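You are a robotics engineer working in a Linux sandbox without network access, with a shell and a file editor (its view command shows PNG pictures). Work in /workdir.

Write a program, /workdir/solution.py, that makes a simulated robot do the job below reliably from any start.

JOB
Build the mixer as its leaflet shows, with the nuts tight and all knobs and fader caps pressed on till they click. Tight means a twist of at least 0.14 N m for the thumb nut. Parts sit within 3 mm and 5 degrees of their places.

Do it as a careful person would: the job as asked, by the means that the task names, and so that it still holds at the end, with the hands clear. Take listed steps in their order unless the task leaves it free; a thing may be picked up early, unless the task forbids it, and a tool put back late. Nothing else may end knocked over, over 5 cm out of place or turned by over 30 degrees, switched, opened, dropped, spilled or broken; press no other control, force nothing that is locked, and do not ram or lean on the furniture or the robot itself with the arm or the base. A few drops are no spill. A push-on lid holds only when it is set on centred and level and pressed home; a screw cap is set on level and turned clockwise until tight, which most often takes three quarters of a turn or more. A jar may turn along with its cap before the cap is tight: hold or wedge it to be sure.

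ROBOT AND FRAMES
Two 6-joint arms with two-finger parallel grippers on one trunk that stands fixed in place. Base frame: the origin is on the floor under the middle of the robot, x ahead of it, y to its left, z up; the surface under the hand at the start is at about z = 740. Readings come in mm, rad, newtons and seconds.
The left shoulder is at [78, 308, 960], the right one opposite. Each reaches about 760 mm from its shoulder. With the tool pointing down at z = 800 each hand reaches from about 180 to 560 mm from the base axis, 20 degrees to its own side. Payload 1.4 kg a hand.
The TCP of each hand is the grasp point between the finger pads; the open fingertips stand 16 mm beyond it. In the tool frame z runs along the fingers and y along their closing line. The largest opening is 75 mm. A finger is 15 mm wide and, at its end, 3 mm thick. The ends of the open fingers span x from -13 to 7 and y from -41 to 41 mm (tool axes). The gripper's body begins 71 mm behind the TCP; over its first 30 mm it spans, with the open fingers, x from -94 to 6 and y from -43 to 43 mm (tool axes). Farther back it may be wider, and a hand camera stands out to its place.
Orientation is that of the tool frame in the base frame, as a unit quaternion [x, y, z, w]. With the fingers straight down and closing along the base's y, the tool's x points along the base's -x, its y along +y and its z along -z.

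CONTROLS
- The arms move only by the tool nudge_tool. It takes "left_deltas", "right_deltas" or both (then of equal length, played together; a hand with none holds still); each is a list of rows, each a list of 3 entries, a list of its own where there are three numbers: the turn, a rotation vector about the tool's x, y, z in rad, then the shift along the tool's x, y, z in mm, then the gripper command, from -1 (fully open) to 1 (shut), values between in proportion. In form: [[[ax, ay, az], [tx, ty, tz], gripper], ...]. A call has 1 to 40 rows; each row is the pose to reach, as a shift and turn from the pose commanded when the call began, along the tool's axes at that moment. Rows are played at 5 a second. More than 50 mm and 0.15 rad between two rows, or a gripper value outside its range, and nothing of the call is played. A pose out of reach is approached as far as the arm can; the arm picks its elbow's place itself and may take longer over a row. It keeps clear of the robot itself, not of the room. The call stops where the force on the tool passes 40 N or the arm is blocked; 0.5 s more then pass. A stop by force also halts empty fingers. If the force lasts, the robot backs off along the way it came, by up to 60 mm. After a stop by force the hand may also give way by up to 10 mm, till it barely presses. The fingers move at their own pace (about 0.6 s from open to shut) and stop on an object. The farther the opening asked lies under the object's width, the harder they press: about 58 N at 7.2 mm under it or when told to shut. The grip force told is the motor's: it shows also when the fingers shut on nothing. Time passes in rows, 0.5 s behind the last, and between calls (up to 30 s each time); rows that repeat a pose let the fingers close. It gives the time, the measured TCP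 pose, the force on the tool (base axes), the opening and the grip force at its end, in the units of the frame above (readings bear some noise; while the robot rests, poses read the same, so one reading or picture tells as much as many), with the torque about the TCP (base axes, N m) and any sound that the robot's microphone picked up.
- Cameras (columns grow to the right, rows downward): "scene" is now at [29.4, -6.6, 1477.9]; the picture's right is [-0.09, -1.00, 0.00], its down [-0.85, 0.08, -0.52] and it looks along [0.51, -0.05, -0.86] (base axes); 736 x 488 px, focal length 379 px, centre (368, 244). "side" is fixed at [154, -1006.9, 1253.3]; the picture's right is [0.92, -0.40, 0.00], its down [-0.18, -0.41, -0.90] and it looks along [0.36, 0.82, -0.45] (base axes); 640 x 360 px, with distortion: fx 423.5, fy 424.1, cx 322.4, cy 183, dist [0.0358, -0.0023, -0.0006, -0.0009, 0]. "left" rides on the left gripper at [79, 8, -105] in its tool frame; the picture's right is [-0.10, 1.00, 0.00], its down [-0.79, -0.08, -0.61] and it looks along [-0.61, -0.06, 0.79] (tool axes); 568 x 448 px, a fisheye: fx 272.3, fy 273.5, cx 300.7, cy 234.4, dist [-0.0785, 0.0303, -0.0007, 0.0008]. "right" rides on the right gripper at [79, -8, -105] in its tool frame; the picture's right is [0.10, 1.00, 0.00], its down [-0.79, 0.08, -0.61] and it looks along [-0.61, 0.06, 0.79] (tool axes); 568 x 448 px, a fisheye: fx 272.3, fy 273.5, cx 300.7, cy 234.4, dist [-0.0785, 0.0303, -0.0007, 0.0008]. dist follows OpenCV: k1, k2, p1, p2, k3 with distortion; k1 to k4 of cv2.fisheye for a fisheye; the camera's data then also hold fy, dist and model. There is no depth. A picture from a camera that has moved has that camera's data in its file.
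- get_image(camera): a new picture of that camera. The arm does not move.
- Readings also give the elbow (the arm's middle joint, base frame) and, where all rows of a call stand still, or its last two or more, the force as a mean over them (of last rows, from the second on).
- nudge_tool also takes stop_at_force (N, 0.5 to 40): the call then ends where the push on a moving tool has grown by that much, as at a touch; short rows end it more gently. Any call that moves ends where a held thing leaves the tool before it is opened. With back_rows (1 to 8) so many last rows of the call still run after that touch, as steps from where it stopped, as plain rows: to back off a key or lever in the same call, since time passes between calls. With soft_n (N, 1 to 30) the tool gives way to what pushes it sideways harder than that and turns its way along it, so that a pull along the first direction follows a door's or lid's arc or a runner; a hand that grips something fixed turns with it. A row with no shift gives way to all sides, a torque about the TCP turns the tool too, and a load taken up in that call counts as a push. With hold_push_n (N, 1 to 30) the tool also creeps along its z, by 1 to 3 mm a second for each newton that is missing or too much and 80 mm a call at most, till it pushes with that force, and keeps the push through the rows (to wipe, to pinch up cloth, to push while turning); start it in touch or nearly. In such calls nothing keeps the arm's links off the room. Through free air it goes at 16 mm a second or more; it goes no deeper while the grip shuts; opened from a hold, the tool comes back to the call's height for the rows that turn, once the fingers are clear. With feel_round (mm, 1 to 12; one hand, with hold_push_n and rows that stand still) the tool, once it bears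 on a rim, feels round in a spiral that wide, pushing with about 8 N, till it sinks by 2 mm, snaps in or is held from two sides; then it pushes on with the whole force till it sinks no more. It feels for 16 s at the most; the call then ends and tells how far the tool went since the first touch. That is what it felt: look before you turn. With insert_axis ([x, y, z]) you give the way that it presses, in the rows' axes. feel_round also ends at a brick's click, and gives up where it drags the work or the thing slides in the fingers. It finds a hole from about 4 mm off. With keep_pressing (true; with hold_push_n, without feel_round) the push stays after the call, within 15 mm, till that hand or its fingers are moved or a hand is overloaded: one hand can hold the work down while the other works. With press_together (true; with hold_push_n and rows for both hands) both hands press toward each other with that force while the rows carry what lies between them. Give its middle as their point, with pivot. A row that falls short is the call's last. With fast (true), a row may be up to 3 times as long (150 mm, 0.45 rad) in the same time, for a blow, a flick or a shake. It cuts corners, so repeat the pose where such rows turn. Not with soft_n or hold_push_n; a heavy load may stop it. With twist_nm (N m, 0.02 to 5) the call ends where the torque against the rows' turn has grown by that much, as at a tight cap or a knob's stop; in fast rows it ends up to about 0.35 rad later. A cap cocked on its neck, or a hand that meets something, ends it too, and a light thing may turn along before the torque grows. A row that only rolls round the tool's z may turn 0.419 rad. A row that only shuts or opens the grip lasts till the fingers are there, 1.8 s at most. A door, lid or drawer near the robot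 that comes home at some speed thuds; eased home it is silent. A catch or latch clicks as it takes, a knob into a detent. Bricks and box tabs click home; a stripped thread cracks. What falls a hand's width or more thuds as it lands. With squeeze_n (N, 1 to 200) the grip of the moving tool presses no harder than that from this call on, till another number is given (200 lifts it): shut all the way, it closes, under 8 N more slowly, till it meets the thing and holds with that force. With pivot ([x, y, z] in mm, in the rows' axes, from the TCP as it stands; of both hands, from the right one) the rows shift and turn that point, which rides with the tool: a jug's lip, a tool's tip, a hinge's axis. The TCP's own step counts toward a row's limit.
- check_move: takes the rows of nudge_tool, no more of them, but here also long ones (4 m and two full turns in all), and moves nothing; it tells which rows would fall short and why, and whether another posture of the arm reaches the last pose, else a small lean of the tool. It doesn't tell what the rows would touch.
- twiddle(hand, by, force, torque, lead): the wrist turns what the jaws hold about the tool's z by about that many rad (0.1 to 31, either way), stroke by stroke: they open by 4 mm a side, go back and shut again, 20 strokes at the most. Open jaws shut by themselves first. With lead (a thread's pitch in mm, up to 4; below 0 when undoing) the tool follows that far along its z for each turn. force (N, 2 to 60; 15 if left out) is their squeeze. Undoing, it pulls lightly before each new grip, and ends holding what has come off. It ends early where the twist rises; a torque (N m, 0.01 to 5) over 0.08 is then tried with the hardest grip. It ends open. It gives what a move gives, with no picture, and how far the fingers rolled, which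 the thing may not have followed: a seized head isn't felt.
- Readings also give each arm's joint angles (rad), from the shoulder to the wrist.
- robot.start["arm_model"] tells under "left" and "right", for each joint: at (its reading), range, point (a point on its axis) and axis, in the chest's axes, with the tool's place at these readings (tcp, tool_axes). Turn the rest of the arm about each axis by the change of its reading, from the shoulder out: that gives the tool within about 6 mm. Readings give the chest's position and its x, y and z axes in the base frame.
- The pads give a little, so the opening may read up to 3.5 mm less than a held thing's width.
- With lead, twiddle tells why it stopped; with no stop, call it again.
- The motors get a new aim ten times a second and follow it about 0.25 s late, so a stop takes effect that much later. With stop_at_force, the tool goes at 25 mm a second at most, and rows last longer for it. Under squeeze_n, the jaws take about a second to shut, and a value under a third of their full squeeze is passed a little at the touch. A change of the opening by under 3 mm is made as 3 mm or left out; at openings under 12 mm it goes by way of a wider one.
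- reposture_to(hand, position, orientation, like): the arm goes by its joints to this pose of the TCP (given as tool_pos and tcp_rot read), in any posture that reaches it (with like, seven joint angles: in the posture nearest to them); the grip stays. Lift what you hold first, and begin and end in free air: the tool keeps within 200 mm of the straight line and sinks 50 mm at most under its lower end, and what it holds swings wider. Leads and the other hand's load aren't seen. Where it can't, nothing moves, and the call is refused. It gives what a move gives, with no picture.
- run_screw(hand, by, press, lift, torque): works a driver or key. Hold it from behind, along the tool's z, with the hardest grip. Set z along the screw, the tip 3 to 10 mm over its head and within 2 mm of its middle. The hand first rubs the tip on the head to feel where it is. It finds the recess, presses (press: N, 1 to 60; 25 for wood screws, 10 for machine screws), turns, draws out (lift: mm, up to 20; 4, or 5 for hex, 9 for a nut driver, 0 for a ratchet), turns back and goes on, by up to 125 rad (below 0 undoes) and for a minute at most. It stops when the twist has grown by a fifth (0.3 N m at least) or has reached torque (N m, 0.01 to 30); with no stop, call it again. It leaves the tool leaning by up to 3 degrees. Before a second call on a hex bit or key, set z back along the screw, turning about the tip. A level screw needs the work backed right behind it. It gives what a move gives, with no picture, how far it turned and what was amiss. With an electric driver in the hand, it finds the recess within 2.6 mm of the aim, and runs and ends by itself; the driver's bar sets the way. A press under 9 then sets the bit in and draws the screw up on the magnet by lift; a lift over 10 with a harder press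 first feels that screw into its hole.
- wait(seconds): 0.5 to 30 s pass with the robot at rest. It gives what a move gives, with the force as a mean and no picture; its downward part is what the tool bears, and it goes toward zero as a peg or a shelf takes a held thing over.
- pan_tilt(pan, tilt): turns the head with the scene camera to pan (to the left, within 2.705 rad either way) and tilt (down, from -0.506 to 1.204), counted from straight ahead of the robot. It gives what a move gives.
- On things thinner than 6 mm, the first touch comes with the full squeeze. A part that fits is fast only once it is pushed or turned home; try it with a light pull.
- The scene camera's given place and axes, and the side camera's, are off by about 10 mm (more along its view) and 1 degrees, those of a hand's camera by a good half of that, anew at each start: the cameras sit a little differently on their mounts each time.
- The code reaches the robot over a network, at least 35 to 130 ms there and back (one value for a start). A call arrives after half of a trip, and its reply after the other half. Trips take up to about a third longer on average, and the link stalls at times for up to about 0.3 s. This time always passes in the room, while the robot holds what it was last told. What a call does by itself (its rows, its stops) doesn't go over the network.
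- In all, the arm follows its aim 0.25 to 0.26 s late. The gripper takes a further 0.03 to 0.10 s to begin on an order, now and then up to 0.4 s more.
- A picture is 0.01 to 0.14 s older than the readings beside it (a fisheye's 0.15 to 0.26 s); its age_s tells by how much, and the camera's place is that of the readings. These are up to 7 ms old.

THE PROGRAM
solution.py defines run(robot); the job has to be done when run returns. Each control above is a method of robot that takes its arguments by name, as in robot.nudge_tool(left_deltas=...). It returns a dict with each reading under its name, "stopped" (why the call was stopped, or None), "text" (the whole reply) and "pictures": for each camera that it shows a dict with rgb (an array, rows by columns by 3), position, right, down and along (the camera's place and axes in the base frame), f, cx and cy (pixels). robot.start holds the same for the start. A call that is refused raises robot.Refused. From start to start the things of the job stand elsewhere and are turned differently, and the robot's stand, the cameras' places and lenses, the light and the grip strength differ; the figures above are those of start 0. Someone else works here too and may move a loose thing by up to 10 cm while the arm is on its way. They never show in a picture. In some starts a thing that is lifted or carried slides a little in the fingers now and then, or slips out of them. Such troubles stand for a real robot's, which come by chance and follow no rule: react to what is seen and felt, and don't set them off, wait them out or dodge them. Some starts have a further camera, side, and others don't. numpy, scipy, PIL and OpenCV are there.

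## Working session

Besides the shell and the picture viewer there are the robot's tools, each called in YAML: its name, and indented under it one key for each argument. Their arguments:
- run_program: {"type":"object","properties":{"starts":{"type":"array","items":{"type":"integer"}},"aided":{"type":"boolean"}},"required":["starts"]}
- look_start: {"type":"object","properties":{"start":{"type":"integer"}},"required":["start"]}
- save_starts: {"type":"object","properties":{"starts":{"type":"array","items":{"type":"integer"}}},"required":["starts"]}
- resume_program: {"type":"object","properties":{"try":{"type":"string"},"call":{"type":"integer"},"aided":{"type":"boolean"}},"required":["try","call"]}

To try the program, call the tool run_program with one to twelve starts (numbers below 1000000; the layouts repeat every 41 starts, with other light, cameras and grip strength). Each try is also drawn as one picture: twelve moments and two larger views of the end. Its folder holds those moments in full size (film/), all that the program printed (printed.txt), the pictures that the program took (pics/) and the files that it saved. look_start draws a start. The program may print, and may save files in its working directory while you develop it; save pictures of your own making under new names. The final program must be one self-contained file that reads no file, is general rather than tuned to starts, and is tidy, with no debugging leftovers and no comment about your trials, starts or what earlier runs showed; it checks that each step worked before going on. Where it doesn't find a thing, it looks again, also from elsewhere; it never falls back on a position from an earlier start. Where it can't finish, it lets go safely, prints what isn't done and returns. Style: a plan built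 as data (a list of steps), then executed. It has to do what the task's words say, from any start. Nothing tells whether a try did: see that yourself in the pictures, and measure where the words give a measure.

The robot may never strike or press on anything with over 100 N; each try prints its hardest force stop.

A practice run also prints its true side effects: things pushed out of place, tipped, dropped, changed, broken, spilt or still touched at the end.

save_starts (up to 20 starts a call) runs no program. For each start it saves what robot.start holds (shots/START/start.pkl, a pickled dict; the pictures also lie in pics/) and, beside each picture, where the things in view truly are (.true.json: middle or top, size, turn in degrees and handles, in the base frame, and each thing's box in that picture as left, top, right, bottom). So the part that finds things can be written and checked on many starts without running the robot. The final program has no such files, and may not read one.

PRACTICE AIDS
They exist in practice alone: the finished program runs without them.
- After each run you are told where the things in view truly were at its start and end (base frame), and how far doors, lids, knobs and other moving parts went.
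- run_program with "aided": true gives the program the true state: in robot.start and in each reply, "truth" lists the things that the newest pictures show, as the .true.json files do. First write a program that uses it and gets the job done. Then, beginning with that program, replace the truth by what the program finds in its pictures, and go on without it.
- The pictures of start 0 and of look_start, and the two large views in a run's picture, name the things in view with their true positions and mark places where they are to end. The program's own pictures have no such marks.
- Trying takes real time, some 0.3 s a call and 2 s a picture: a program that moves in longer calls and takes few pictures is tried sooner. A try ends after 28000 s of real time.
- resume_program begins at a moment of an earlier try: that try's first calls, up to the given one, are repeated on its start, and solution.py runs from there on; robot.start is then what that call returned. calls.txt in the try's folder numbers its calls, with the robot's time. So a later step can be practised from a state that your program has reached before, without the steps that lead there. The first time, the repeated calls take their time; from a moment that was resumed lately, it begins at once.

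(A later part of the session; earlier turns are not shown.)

```bash
cd /workdir && cat solution.py && ls && wc -l src/*.py mixer.py && cat mk.sh
```

```text
import sys; sys.path.insert(0,'/workdir')
from hx import *
def run(robot):
  with quiet(1):
    robot=harness(robot); plate_dropper(robot,[0.62,0.8,0.97])
    go_on(robot,'/workdir/runs/059_start89/st_%d.pkl'%int([l for l in open('/workdir/runs/059_start89/out.txt') if 'STEP faceplate' in l][0].split('#')[1].split()[0]),'faceplate',1)
__pycache__
cal.pkl
crop.py
dv.py
e.py
e1.py
ed.py
ev.py
exp1.py
full.py
gs.pkl
gs2.pkl
hist.py
hx.py
ids.sh
kin.py
legs.sh
lg.py
lib.py
mdl.py
mixer.py
mk.sh
mont.py
nh.pkl
nutviews.pkl
o.sh
ob.py
pics
poses.pkl
poses2.pkl
runs
shots
show.py
sm.py
solution.py
src
start0
sv.py
t1.py
t10.py
t11.py
t12.py
t13.py
t14.py
t15.py
t16.py
t17.py
t18.py
t19.py
t2.py
t20.py
t21.py
t22.py
t23.py
t24.py
t25.py
t26.py
t27.py
t28.py
t29.py
t3.py
t30.py
t31.py
t32.py
t33.py
t34.py
t35.py
t36.py
t37.py
t38.py
t39.py
t4.py
t40.py
t41.py
t42.py
t43.py
t44.py
t45.py
t46.py
t47.py
t48.py
t49.py
t4b.py
t4c.py
t5.py
t50.py
t51.py
t52.py
t53.py
t54.py
t55.py
t56.py
t57.py
t58.py
t59.py
t6.py
t60.py
t61.py
t62.py
t63.py
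t64.py
t65.py
t66.py
t67.py
t68.py
t69.py
t7.py
t70.py
t71.py
t72.py
t73.py
t74.py
t75.py
t76.py
t77.py
t78.py
t79.py
t8.py
t80.py
t81.py
t82.py
t83.py
t84.py
t85.py
t86.py
t9.py
thr.pkl
touches.pkl
trk.py
truth.py
v
yb.pkl
   159 src/a_geometry.py
   262 src/b_vision.py
   144 src/c_models.py
   295 src/d_rig.py
   182 src/e_views.py
   280 src/f_bench.py
   419 src/g_planning.py
   382 src/h_work.py
   231 src/i_parts.py
    47 src/j_plan.py
  2401 mixer.py
  4802 total
cat /workdir/src/[a-z]_*.py > /workdir/mixer.py
```

resume_program:
  try: "059_start89"
  call: 201
  aided: true

```text
start 89: the program ran to its end; ended at 784 s after 296 calls; force stops 0; side effects: none; picture: runs/061_start89/film.png
truly, at the start (base frame, mm): mixer case middle [596.0, 14.0, 770.0], turned -89.0 degrees; channel card middle [579.0, 363.0, 776.0], turned -92.0 degrees; channel card middle [574.0, 231.0, 776.0], turned -92.0 degrees; channel card middle [578.0, 319.0, 776.0], turned -92.0 degrees; main card middle [576.0, 275.0, 776.0], turned -92.0 degrees; faceplate middle [744.0, -406.0, 758.0], turned -95.0 degrees; thumb nut middle [454.0, 222.0, 746.0], turned -88.0 degrees; thumb nut middle [401.0, 208.0, 746.0], turned 56.0 degrees; thumb nut middle [452.0, -88.0, 746.0], turned 82.0 degrees; thumb nut middle [475.0, -354.0, 746.0], turned 153.0 degrees; red knob middle [382.0, 113.0, 749.0], turned -2.0 degrees; red knob middle [380.0, 261.0, 749.0], turned 33.0 degrees; red knob middle [402.0, -167.0, 749.0], turned -149.0 degrees; blue knob middle [697.0, 328.0, 749.0], turned -92.0 degrees; blue knob middle [500.0, -158.0, 749.0], turned -164.0 degrees; blue knob middle [429.0, 103.0, 749.0], turned 170.0 degrees
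truly, at the end (base frame, mm): mixer case middle [438.0, 3.0, 770.0], turned -90.0 degrees; channel card middle [438.0, 72.0, 778.0], turned -90.0 degrees; channel card middle [438.0, -20.0, 778.0], turned -90.0 degrees; channel card middle [437.0, 26.0, 778.0], turned -90.0 degrees; main card middle [438.0, -66.0, 778.0], turned -90.0 degrees; faceplate middle [437.0, 3.0, 808.0], turned -90.0 degrees; thumb nut middle [454.0, 222.0, 746.0], turned -88.0 degrees; thumb nut middle [401.0, 208.0, 746.0], turned 56.0 degrees; thumb nut middle [377.0, -214.0, 746.0], turned 82.0 degrees; thumb nut middle [475.0, -354.0, 746.0], turned 153.0 degrees; red knob middle [375.0, 384.0, 749.0], turned 43.0 degrees; red knob middle [380.0, 261.0, 749.0], turned 33.0 degrees; red knob middle [402.0, -167.0, 749.0], turned -149.0 degrees; blue knob middle [697.0, 328.0, 749.0], turned -92.0 degrees; blue knob middle [377.0, -330.0, 749.0], turned -149.0 degrees; blue knob middle [375.0, 325.0, 749.0], turned -160.0 degrees
built
```

```bash
cd /workdir && cat runs/061_start89/out.txt | cut -c1-220 | tail -60; cat runs/061_start89/printed.txt | tail -20; cat hx.py
```

```text
    see rack l #181 q0.91 323  jump [0.2 0.9] res [0.6 1.8 0.3] [-0.  -0.1 -0.1]
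    see rack l #181 q0.90 402  jump [ 0.1 -0.1] res [0.1 0.  0. ] [ 0.1  0.1 -0. ]
    see rack l #181 q0.95 327  jump [0.2 0.3] res [0.4 0.7 0.1] [-0.2 -0.  -0. ]
    see rack l #181 q0.94 268  jump [-0.2 -0.1] res [-0.3 -1.5  0.3] [-0.2 -0.1 -0.1]
    see rack l #181 q0.95 300  jump [-0.  -0.1] res [ 0.9 -1.   0.3] [-0.  -0.1 -0.2]
    see plate r #181 q0.87 181  jump [ 1.2 -1.5] res [ 0.4 -0.1 -1.4] [ 0.5  0.  -0.1]
    see plate r #181 q0.90 167  jump [ 0.1 -0.5] res [ 0.4  0.8 -1.6] [ 0.6 -0.1  0.1]
    see plate r #181 q0.99 287  jump [0.1 0.7] res [ 0.7  2.6 -0.4] [ 0.2 -0.2  0.2]
    see plate r #181 q0.94 251  jump [-0.  -0.1] res [ 0.4 -0.2  0.5] [ 0.  -0.1 -0. ]
    see plate r #181 q1.00 377  jump [0.  0.4] res [-0.1  0.6  0.2] [-0.2 -0.1 -0.1]
SURVEY #181 case(432.4,-1.4,740.0;-90.4) rack(572.4,290.0,740.0;87.1) plate(598.3,-419.5,740.0;-150.2) red(376,257) red(397,-171) nut(397,204) nut(371,-217) nut(450,218) black(442,-209) cap(450,323) nut(468,-360) blue(37
    see plate r #184 q1.00 409  jump [-0.4  0.2] res [-1.1  0.4 -0.2] [-0.1 -0.  -0. ]
    see plate r #187 q1.00 446  jump [-0.2  0.2] res [-0.6  0.6  0.1] [-0.2 -0.1  0. ]
[182-187] hover R(op28.1) plate (111.0,-30.8,21.0;0.0) 36 1.50 28 -> (597.1,-418.5,740.1;-150.2)
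[182-192] take_plate R(op10.2) (111.0,-30.8,21.0;0.0) (598.3,-419.5,740.0;-150.2) 104.00 -> 
    see case l #193 q0.71 1435  jump [0.1 0.1] res [ 0.   1.  -0.3] [0.2 0.1 0. ]
DROPPED #198 0.97 [([451.0, -27.0, 826.0], -93.0, 0)]
[181-198] lay_plate RAISED Trouble('the plate was dropped on purpose')
faceplate: the plate was dropped on purpose
[198-200] free_hands -> 
    see rack l #222 q0.94 434  jump [0.1 0. ] res [0.3 0.9 0.5] [0.2 0.2 0.1]
    see rack l #222 q0.92 308  jump [-0.2  0.3] res [-0.9  2.8  1. ] [0.2 0.1 0.3]
    see rack l #222 q0.88 332  jump [0. 0.] res [0.3 0.7 0.5] [ 0.1 -0.   0.1]
    see rack l #222 q0.93 387  jump [-0.  -0.1] res [ 0.2 -1.   0.4] [ 0.1  0.  -0.1]
    see rack l #222 q0.95 310  jump [0.1 0.1] res [0.6 0.7 0.3] [-0.1 -0.  -0.1]
    see rack l #222 q0.92 277  jump [-0.1 -0. ] res [ 0.1 -0.9  0. ] [-0.1 -0.1 -0.1]
    see rack l #222 q0.96 293  jump [0.1 0.1] res [0.3 1.7 0.3] [0.  0.  0.1]
SURVEY #222 case(432.4,-1.3,740.0;-90.4) rack(572.5,290.3,740.0;87.2) plate(446.5,-31.4,808.3;-93.8) nut(397,204) black(442,-209) red(397,-171) red(376,256) nut(468,-359) cap(450,323) nut(370,-218) nut(454,219) cap(584,-
[222-227] hover R(op28.1) plate (111.0,-30.8,21.0;0.0) 36 1.50 28 -> (444.1,-30.1,807.9;-93.5)
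[222-232] take_plate R(op10.2) (111.0,-30.8,21.0;0.0) (446.5,-31.4,740.0;-93.8) 104.00 -> 
    see plate r #240 q1.00 437  jump [-0.2 -0.8] res [ 0.4 -0.3  0.9] [-0.1 -0.2 -0. ]
[235-240] leave_plate R(op28.1) (600.0,-420.0,740.0;-150.0) -> 
    see case r #262 q0.73 1401  jump [-0.1  0. ] res [-0.1 -0.4  0.3] [-0.2  0.  -0.1]
    see case r #262 q0.78 1198  jump [-0.2 -0.1] res [-1.  -0.6  0.5] [-0.2 -0.1 -0. ]
    see case r #262 q0.76 1017  jump [ 0.2 -0.1] res [-0.5  0.9  0.6] [0.4 0.3 0.3]
    see case l #262 q0.71 652  jump [-0.1 -0. ] res [-1.1 -0.9 -0.5] [-0.3 -0.  -0. ]
    see case l #262 q0.71 1021  jump [0.  0.1] res [-0.1  0.1 -0.6] [-0.1  0.1 -0. ]
    see case l #262 q0.71 1352  jump [-0.1 -0. ] res [-1.   0.1  0. ] [ 0.2  0.1 -0.1]
    see rack l #262 q0.89 398 REJECTED jump [0. 0.] res [0.4 1.1 0.1] [  -0.2    0.2 -180. ]
    see rack l #262 q0.89 398  jump [ 0.4 -0.5] res [-0.4  0.5  0.1] [0.1 0.1 0. ]
    see rack l #262 q0.92 224  jump [-0.6 -0.2] res [-0.1 -0.4 -0.1] [ 0.  -0.2 -0.1]
    see rack l #262 q0.92 394  jump [ 0.1 -0.6] res [ 0.1 -0.2 -0.3] [ 0.2  0.  -0. ]
    see rack l #262 q0.92 367  jump [0.1 0.5] res [0.1 1.3 0.5] [-0.   0.   0.1]
    see rack l #262 q0.96 338  jump [0.  0.1] res [0.3 0.3 0.3] [-0.1 -0.  -0. ]
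    see rack l #262 q0.94 278  jump [-0.2 -0. ] res [-0.4 -0.5  0.5] [-0.1 -0.1 -0. ]
    see rack l #262 q0.94 282  jump [-0.1 -0.1] res [-0.2 -0.3  0.7] [ 0.1  0.  -0. ]
    see plate r #262 q1.00 387  jump [0.3 1. ] res [0.5 0.1 0.3] [-0.2 -0.1  0. ]
    see plate r #262 q0.93 188  jump [ 0.2 -0.7] res [ 0.6 -0.4 -0.6] [ 0.4 -0.1  0.1]
    see plate r #262 q0.98 233  jump [0.2 0.1] res [ 1.6  1.7 -1.4] [ 0.4 -0.2  0.2]
    see plate r #262 q0.94 269  jump [-0.  -0.2] res [ 0.6 -0.8  0.2] [-0.  -0.2 -0. ]
SURVEY #262 case(432.4,-1.1,740.0;-90.3) rack(572.6,290.8,740.0;-92.8) plate(599.3,-417.4,740.0;-150.0) cap(450,323) black(442,-209) nut(396,204) red(376,259) nut(450,219) nut(371,-217) red(396,-171) nut(468,-358) cap(58
    see plate r #265 q1.00 403  jump [-0.1  0.6] res [-0.2  1.6  0.1] [-0.1 -0.1  0.1]
    see plate r #269 q1.00 420  jump [-0.3  0.2] res [-0.5  0.5  0.1] [-0.2 -0.2  0. ]
[263-269] hover R(op28.1) plate (111.0,-30.8,21.0;0.0) 36 1.50 28 -> (598.4,-416.1,740.1;-150.0)
[263-274] take_plate R(op10.2) (111.0,-30.8,21.0;0.0) (599.3,-417.4,740.0;-150.0) 104.00 -> 
    see case l #275 q0.71 1436  jump [0.  0.1] res [-0.3  0.7 -0.3] [0.1 0.1 0. ]
[262-295] lay_plate R(op28.2) (111.0,-30.8,21.0;0.0) path39>(432.4,-1.1,740.0;-90.3) -> 
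    see case l #296 q0.82 618  jump [-0.1  0.1] res [-0.5  0.5  0.1] [-0.   0.1 -0. ]
[295-296] check_plate L(op75.0) -> 
built
built

import json,pickle,time,numpy as np
import mixer as M
from mixer import *
np.set_printoptions(precision=2,suppress=True,linewidth=170)
class Log:
    def __init__(s,robot): s.r=robot; s.start=robot.start; s.Refused=robot.Refused; s.f=open('log.jsonl','w'); s.n=0; s.t=0; s.w('start',{},robot.start); s.last=robot.start
    def w(s,n,k,r):
        d={a:b for a,b in r.items() if a not in('pictures','text')}; d['extra']=extra(r)
        s.f.write(json.dumps({'n':s.n,'call':n,'args':{a:(len(b) if a.endswith('deltas') else b) for a,b in k.items()},'r':d},default=lambda o:o.tolist())+'\n'); s.f.flush()
    def __getattr__(s,n):
        def f(**k):
            r=getattr(s.r,n)(**k); s.n+=1; s.w(n,k,r); s.last=r; s.t=r.get('time',s.t); return r
        return f
def extra(r): return [l[:400] for l in r['text'].split('\n') if l and not l.startswith(('left_','right_','time','chest','head','left joints','right joints','stops so far','stopped in row'))]
def find(r,n): return [t for t in r['truth'] if t['name']==n]
def say(a,t='',goal=None):
    r=a.rig.robot.last; g=gap_between(a.aim,a.reading) if goal is None else gap_between(goal,a.pose)
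    print(t,a.name[0],'#%d'%a.rig.robot.n,'p',a.pose[:3,3].round(1),'e',g[3:].round(1),(g[:3]/DEG).round(1),'F',a.force,'op',a.opening,(r.get('stopped') or '')[8:90],*extra(r))
MODELS={'rack':rack_model()+[b for x in RACK_SLOTS for b in card_model(x==22,x,6)]+GROUND,'case':case_model()+GROUND,'plate':plate_model()+GROUND}
def init(rig,st):
    for n,k,off in(('main card','rack',-22),('mixer case','case',0),('faceplate','plate',0)):
        t=find(st,n)[0]; rig.calibration.put(k,on_table(*t['centre'][:2],t['yaw']*DEG)@shift(off))
    for a in rig.arms: a.find_fingers(Picture(st['pictures'][a.name]))
def see(a,k,slide=40,model=None,others=(),pic=None):
    pic=pic or a.picture(); cal=a.rig.calibration; g=inv(a.camera)@cal.place(k)
    f=locate(pic,model or MODELS[k],g,LOOSE,[a.fingers(),*others],slide); X=inv(a.tool_in_camera)@f.pose
    ok=f.quality>.6 and cal.learn(k,a.reading,a.side,X); W=a.pose@X; d=gap_between(cal.place(k),W)
    print(' see',k,'#%d'%a.rig.robot.n,'q%.2f'%f.quality,len(f.outline),ok,'mis%.0f'%getattr(cal,'misfit',0),'jump',(f.pose@inv(g)@a.tool_in_camera-a.tool_in_camera)[:3,3].round(1),'res',d[3:].round(1),(d[:3]/DEG).round(1))
    return W
def dump(rig,name,**k):
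    st=dict(cal=rig.calibration,arms=[{a:b for a,b in vars(x).items() if a!='rig'} for x in rig.arms],k=k); pickle.dump(st,open(f'st_{name}.pkl','wb')); print('DUMP',name,rig.robot.n)
def restore(robot,path):
    st=pickle.load(open(path,'rb')); rig=Rig.__new__(Rig); rig.robot=robot; rig.calibration=st['cal']; rig.arms=[]
    for d in st['arms']: a=Arm.__new__(Arm); vars(a).update(d); a.rig=rig; rig.arms.append(a)
    rig.left,rig.right=rig.arms; return rig,st['k']
def tip(place,yaw,tilt): return hand_pose(place,yaw*DEG,tilt*DEG)@shift(-1,0,-16)
def held(a,model,guess,t='',pic=None,slide=20):
    pic=pic or a.picture(); f=locate(pic,model,a.tool_in_camera@guess,(.1,.1,.1,10,10,10),[a.fingers()],slide); X=inv(a.tool_in_camera)@f.pose; d=untwist(inv(guess)@X)
    print(' held',t,'#%d'%a.rig.robot.n,'q%.2f'%f.quality,len(f.outline),d[3:].round(1),(d[:3]/DEG).round(1),'world lean',(rotation_vector(inv(levelled(a.pose@X))@a.pose@X)/DEG).round(1)); return X,pic
MODELS['closed']=closed_model()+GROUND
def part_on_table(a,kind,p,yaw=0,slide=30):
    pic=a.picture(); C=a.camera; g=inv(C)@on_table(p[0],p[1],yaw)
    f=locate(pic,PART_MODELS[kind]+GROUND,g,(1e-3,1e-3,.5 if kind=='cap' else 1e-3,30,30,.7),[a.fingers()],slide,roll=0,zoom=0)
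    W=C@f.pose; r=W[:3,3]-C[:3,3]; w=C[:3,3]+r*(740-C[2,3])/r[2]
    f=Fit(pic,PART_MODELS[kind]+GROUND,inv(C)@on_table(w[0],w[1],yaw_of(W)),(1e-3,1e-3,.5 if kind=='cap' else 1e-3,30,30,.7),[a.fingers()],spacing=2,reaches=(4,2.5,2)); W=C@f.pose
    print(' part',kind,'#%d'%a.rig.robot.n,'q%.2f'%f.quality,len(f.outline),W[:3,3].round(1),'moved',(W[:2,3]-p[:2]).round(1),'yaw %.1f'%(yaw_of(W)/DEG)); return levelled(W)
def part_held(a,kind,X,pic=None,sp=(.02,.02,.02,3,3,1)):
    pic=pic or a.picture(); f=Fit(pic,PART_MODELS[kind],a.tool_in_camera@X,sp,[a.fingers()],spacing=2,reaches=(6,4,2.5,2)); Y=inv(a.tool_in_camera)@f.pose; d=untwist(inv(X)@Y)
    print(' held',kind,'#%d'%a.rig.robot.n,'q%.2f'%f.quality,len(f.outline),d[3:].round(1),(d[:3]/DEG).round(1)); return Y,pic
def truly(robot,n,near):
    ts=find(robot.last,n); t=min(ts,key=lambda t:norm(np.subtract(t['centre'][:2],near[:2]))) if ts else None; print(' truth',t and {k:v for k,v in t.items() if k not in('name','size','box')})
import functools,traceback
def trace(robot,cls,names,fmt=None):
    for n in names:
        def wrap_(f,n=n):
            @functools.wraps(f)
            def g(self,*a,**k):
                n0=robot.n
                try: r=f(self,*a,**k)
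                except Exception as e: print(f'[{n0}-{robot.n}] {n} RAISED {e!r}'); raise
                print(f'[{n0}-{robot.n}]',n,*[short(x) for x in a],'->',short(r) if r is not None else ''); return r
            return g
        setattr(cls,n,wrap_(getattr(cls,n)))
def short(x):
    if isinstance(x,Arm): return x.name[0].upper()+'(op%.1f)'%x.opening
    if isinstance(x,Part): return '%s(%.0f,%.0f)'%(x.kind,*x.place)
    if isinstance(x,Transfer): return 'T(%s,%.0f,w%d,tilt%.0f)'%(x.arm.name[0],x.cost,x.width,np.arccos(-x.take[2,2])/DEG)
    if isinstance(x,Load): return x.kind
    if isinstance(x,Seat): return '%s@%d,%d'%(x.kind,*x.home[:2,3])
    if isinstance(x,View): return 'v'+x.arm.name[0]
    if isinstance(x,np.ndarray) and x.shape==(4,4): return '(%.1f,%.1f,%.1f;%.1f)'%(*x[:3,3],yaw_of(x)/DEG)
    if isinstance(x,np.ndarray) and x.ndim==3: return 'path%d>%s'%(len(x),short(x[-1]))
    if isinstance(x,float): return '%.2f'%x
    if isinstance(x,(tuple,list)): return '['+' '.join(short(y) for y in x)+']'
    return str(x)[:60]
def verbose(robot):
    old=Bench.learn
    def learn(self,view,thing,fit):
        before=self.place(thing); ok=old(self,view,thing,fit); W=view.camera@fit.pose; d=gap_between(self.place(thing),W); j=gap_between(before,self.place(thing))
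        if self.table is not None or not ok: print('    see',thing,view.arm.name[0],'#%d'%robot.n,'q%.2f'%fit.quality,len(fit.outline),'' if ok else 'REJECTED','jump',j[3:5].round(1),'res',d[3:].round(1),(d[:3]/DEG).round(1))
        return ok
    Bench.learn=learn
    oc=Rig.call
    def call(self,control,**k):
        r=oc(self,control,**k); e=[x for x in extra(r) if not x.startswith('The grip now')]
        e=[x for x in e if not x.startswith('hardest press')]
        if r.get('stopped') or e: print('    #%d'%robot.n,(r.get('stopped') or '')[:150],*e)
        return r
    Rig.call=call
def keep(w,name):
    pickle.dump(dict(bench={k:v for k,v in vars(w.bench).items() if k!='rig'},arms=[{a:b for a,b in vars(x).items() if a!='rig'} for x in w.rig.arms]),open(f'st_{name}.pkl','wb'))
def revive(cls,robot,path):
    st=pickle.load(open(path,'rb')); w=cls.__new__(cls); rig=w.rig=Rig.__new__(Rig); rig.robot=robot; rig.clicks=0; rig.favourite_roll=0; rig.setbacks=(Trouble,ValueError,getattr(robot,'Refused',Trouble)); rig.calibration=st['bench']['calibration']; rig.arms=[]
    for d in st['arms']: a=Arm.__new__(Arm); vars(a).update(d); a.rig=rig; rig.arms.append(a)
    rig.left,rig.right=rig.arms; w.bench=Bench(rig); vars(w.bench).update(st['bench']); w.planner=Planner(w.bench)
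    for a in rig.arms:
        if not hasattr(a,'table_side'): a.table_side=(GRID[w.bench.table][:,1]*a.side).max()
    return w
import contextlib,sys
@contextlib.contextmanager
def quiet(tail=3):
    with open('out.txt','w',buffering=1) as f, contextlib.redirect_stdout(f):
        try: yield
        except Exception: traceback.print_exc(file=sys.stdout)
    print(''.join(l[:200].rstrip()+'\n' for l in open('out.txt').readlines()[-tail:]))
def record(robot):
    old=View.__init__; f=open('views.pkl','wb'); cnt=[0]
    def init(self,arm):
        old(self,arm); pickle.dump(dict(n=robot.n,name=arm.name,position=robot.last['pictures'][arm.name]['position'],tool=self.tool,tic=arm.tool_in_camera,opening=arm.opening,tint=arm.table_tint,load=arm.load and (arm.load.kind,arm.load.pose),things={k:arm.rig.calibration.place(k) for k in Calibration.THINGS},truth=robot.last.get('truth')),f); f.flush()
    View.__init__=init

def margins(robot):
    old=Fit.__init__; f=open('q.txt','w',buffering=1); names={'check_card','refit','height_on_pin','take_plate','watch','check_plate','find_part','find_fingers','touch','rest_card','fit_stray'}
    def init(self,*a,**k):
        old(self,*a,**k); fr=sys._getframe(1)
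        while fr and fr.f_code.co_name not in names: fr=fr.f_back
        if fr:
            L=fr.f_locals; kind=L.get('kind') or getattr(L.get('seat'),'kind',None) or getattr(L.get('load'),'kind','')
            print(robot.n,fr.f_code.co_name,kind or '-','%.2f'%self.quality,id(L.get('seat'))%9973,file=f)
    Fit.__init__=init
def harness(robot):
    robot=Log(robot); verbose(robot); record(robot); margins(robot)
    trace(robot,Handling,'rest_card hover pick set_down draw_in drag_case slide_in check_card take_plate lay_plate leave_plate check_plate'.split())
    trace(robot,Assembly,'thread press height_on_pin screw_down free_hands put_back seek_flats play_on_stud'.split())
    oh=Assembly.touch; ot=Assembly.thread; cur=[None]
    def thread(self,arm,seat): cur[0]=seat; return ot(self,arm,seat)
    def touch(self,arm,goal,case):
        r=oh(self,arm,goal,case); off=r[2][:3,3]-cur[0].top[:3,3]; ac=(inv(case)@goal)[:3,1]; print('    held (%.1f,%.1f,%.1f)'%(off@np.cross(ac,UP),off@ac,off[2])); return r
    Assembly.touch=touch; Assembly.thread=thread
    os_=Bench.survey; ol=Planner.stray_leg; osi=Bench.sight
    def desc(T): return '%s ypr%s'%(apply(T,(0,0,30)).round(1),Rotation.from_matrix(T[:3,:3]).as_euler('ZXY',degrees=True).round(1))
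    def leg(self,end):
        arm,h,rest=ol(self,end); T=self.bench.stray@h
        print('LEG #%d'%robot.n,desc(self.bench.stray),arm.name,'y%.0f'%apply(h,(1.2,0,12.5))[1],'dir',h[:3,2].round(2),'tilt%.0f'%(np.arccos(-T[2,2])/DEG),'->',rest is not None and desc(rest)); return arm,h,rest
    def sight(self,view,thing):
        r=osi(self,view,thing)
        if thing=='card': print('    see card #%d'%robot.n,desc(r))
        return r
    Planner.stray_leg=leg; Bench.sight=sight; ocl=Handling.close_on
    def close_on(self,arm,load):
        ocl(self,arm,load)
        if load.kind=='card': print('    grip #%d'%robot.n,arm.opening)
    Handling.close_on=close_on
    def survey(self):
        try: os_(self)
        finally: keep(type('W',(),dict(bench=self,rig=self.rig)),'s%d'%robot.n)
        print('SURVEY #%d'%robot.n,*[k+short(self.place(k)) for k in self.things()],*[short(p) for p in self.parts])
    Bench.survey=survey
    oc=M.carry_out; cnt=[0]
    def carry_out(work,title,*a):
        print('STEP',title,'#%d t%.0f'%(robot.n,robot.t)); keep(work,str(robot.n)); return oc(work,title,*a)
    M.carry_out=carry_out
    return robot
def go_on(robot,path,title,count=99):
    w=revive(Assembly,robot,path)
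    for x in w.rig.arms: x.read(robot.start)
    plan=make_plan(); k=[p[0] for p in plan].index(title)
    for step in plan[k:k+count]:
        if not M.carry_out(w,*step): print('GAVE UP',step[0]); w.free_hands(); break
    else: print('built')
def dropper(robot,columns,stop=False,later=()):
    """Practice only: opens the fingers once per listed column, just after the card is lifted."""
    old=Handling.slide_in; todo=set(columns); rng=np.random.default_rng(int(abs(robot.start['left_tool_pos'][0])*10))
    def slide_in(self,arm,seat):
        col=int(np.argmin(abs(np.array(COLUMNS)-seat[0,3])))
        if col in todo:
            todo.discard(col)
            if col in later:
                way=arm.way_to(arm.raised(self.bench.place('case')@seat@inv(arm.load.pose)),step=15); arm.follow(way[:rng.integers(2,len(way)+1)])
            arm.move(shift(*rng.normal(0,2,2))@arm.pose); arm.load=None; arm.grip(arm.opening+7); print('DROPPED',col,'#%d'%robot.n,arm.pose[:3,3].round())
            if stop:
                self.free_hands(); self.bench.survey(); keep(self,'drop'); print('KEPT #%d'%robot.n); raise KeyboardInterrupt
            raise Trouble('the card was dropped on purpose')
        return old(self,arm,seat)
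    Handling.slide_in=slide_in
def plate_dropper(robot,fracs):
    """Practice only: opens the fingers part way along the faceplate's last path."""
    old=Handling.carry_plate; todo=list(fracs)
    def carry_plate(self,arm,path,height):
        if todo and height==OVER_CASE and norm(gap_between(path[-1],self.bench.place('case'))[3:])<20:
            fr=todo.pop(0); old(self,arm,path[:int(len(path)*fr)],height); arm.load=None; arm.grip(arm.opening+9); arm.move(arm.pose,rest=4)
            print('DROPPED #%d'%robot.n,fr,[(t['centre'],t['yaw'],t.get('tilt')) for t in find(robot.last,'faceplate')]); raise Trouble('the plate was dropped on purpose')
        return old(self,arm,path,height)
    Handling.carry_plate=carry_plate
```

```bash
cd /workdir && grep -v '^    see' runs/061_start89/out.txt | cut -c1-200 | head -60
```

```text
STEP faceplate #0 t0
[1-8] hover R(op28.1) plate (-110.4,-25.7,34.3;112.2) 36 1.50 28 -> (740.0,-414.3,740.1;-95.6)
[1-11] take_plate R(op7.8) (-110.4,-25.7,34.3;112.2) (740.7,-412.8,740.0;-94.9) 0.00 -> 
[15-20] leave_plate R(op27.7) (600.0,-390.0,740.0;-105.0) -> 
[22-26] hover R(op27.7) plate (111.0,-34.2,22.1;90.0) 36 1.50 28 -> (595.9,-391.0,739.8;-104.6)
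[22-30] take_plate R(op10.0) (111.0,-34.2,22.1;90.0) (598.8,-391.0,740.0;-104.7) 104.00 -> 
DROPPED #36 0.62 [([505.0, -173.0, 798.0], -97.0, 19)]
[20-36] lay_plate RAISED Trouble('the plate was dropped on purpose')
faceplate: the plate was dropped on purpose
[36-38] free_hands -> 
SURVEY #60 case(432.1,-0.8,740.0;-90.4) rack(572.0,291.1,740.0;-92.8) plate(498.4,-171.8,780.4;-97.7) nut(396,205) nut(450,219) cap(449,323) red(376,259) nut(468,-360) nut(370,-217) yellow(367,-275) r
[60-65] hover R(op28.1) plate (111.0,-30.8,21.0;0.0) 36 1.50 28 -> (497.2,-172.2,781.3;-97.4)
[60-69] take_plate RAISED Trouble('the faceplate does not hang in the fingers')
faceplate: the faceplate does not hang in the fingers
[73-78] leave_plate R(op28.1) (596.7,-391.2,740.0;-104.7) -> 
[69-78] put_back R(op28.1) -> 
[69-79] free_hands -> 
SURVEY #101 case(432.1,-1.2,740.0;-90.4) rack(571.9,290.7,740.0;-92.8) plate(574.8,-378.8,740.0;-106.0) cap(450,323) black(440,-206) nut(450,219) nut(468,-360) nut(370,-217) red(396,-172) nut(395,204)
[102-107] hover R(op28.1) plate (111.0,-33.0,21.8;90.0) 36 1.50 28 -> (572.2,-379.4,739.6;-105.8)
[102-112] take_plate R(op10.0) (111.0,-33.0,21.8;90.0) (574.8,-378.8,740.0;-106.0) 104.00 -> 
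DROPPED #118 0.8 [([461.0, -181.0, 794.0], -90.0, 17)]
[101-118] lay_plate RAISED Trouble('the plate was dropped on purpose')
faceplate: the plate was dropped on purpose
[118-120] free_hands -> 
SURVEY #142 case(432.0,-1.6,740.0;-90.5) rack(572.4,289.9,740.0;-92.9) plate(454.0,-180.6,776.7;-90.4) nut(397,204) cap(450,322) nut(450,218) red(376,258) nut(467,-359) red(372,380) cap(584,-224) yell
[142-147] hover R(op28.1) plate (111.0,-30.8,21.0;0.0) 36 1.50 28 -> (452.1,-181.0,776.5;-90.2)
[142-151] take_plate R(op10.2) (111.0,-30.8,21.0;0.0) (454.0,-180.6,740.0;-90.4) 104.00 -> 
[154-159] leave_plate R(op28.1) (600.0,-420.0,740.0;-150.0) -> 
SURVEY #181 case(432.4,-1.4,740.0;-90.4) rack(572.4,290.0,740.0;87.1) plate(598.3,-419.5,740.0;-150.2) red(376,257) red(397,-171) nut(397,204) nut(371,-217) nut(450,218) black(442,-209) cap(450,323) n
[182-187] hover R(op28.1) plate (111.0,-30.8,21.0;0.0) 36 1.50 28 -> (597.1,-418.5,740.1;-150.2)
[182-192] take_plate R(op10.2) (111.0,-30.8,21.0;0.0) (598.3,-419.5,740.0;-150.2) 104.00 -> 
DROPPED #198 0.97 [([451.0, -27.0, 826.0], -93.0, 0)]
[181-198] lay_plate RAISED Trouble('the plate was dropped on purpose')
faceplate: the plate was dropped on purpose
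[198-200] free_hands -> 
SURVEY #222 case(432.4,-1.3,740.0;-90.4) rack(572.5,290.3,740.0;87.2) plate(446.5,-31.4,808.3;-93.8) nut(397,204) black(442,-209) red(397,-171) red(376,256) nut(468,-359) cap(450,323) nut(370,-218) nu
[222-227] hover R(op28.1) plate (111.0,-30.8,21.0;0.0) 36 1.50 28 -> (444.1,-30.1,807.9;-93.5)
[222-232] take_plate R(op10.2) (111.0,-30.8,21.0;0.0) (446.5,-31.4,740.0;-93.8) 104.00 -> 
[235-240] leave_plate R(op28.1) (600.0,-420.0,740.0;-150.0) -> 
SURVEY #262 case(432.4,-1.1,740.0;-90.3) rack(572.6,290.8,740.0;-92.8) plate(599.3,-417.4,740.0;-150.0) cap(450,323) black(442,-209) nut(396,204) red(376,259) nut(450,219) nut(371,-217) red(396,-171) 
[263-269] hover R(op28.1) plate (111.0,-30.8,21.0;0.0) 36 1.50 28 -> (598.4,-416.1,740.1;-150.0)
[263-274] take_plate R(op10.2) (111.0,-30.8,21.0;0.0) (599.3,-417.4,740.0;-150.0) 104.00 -> 
[262-295] lay_plate R(op28.2) (111.0,-30.8,21.0;0.0) path39>(432.4,-1.1,740.0;-90.3) -> 
[295-296] check_plate L(op75.0) -> 
built
```

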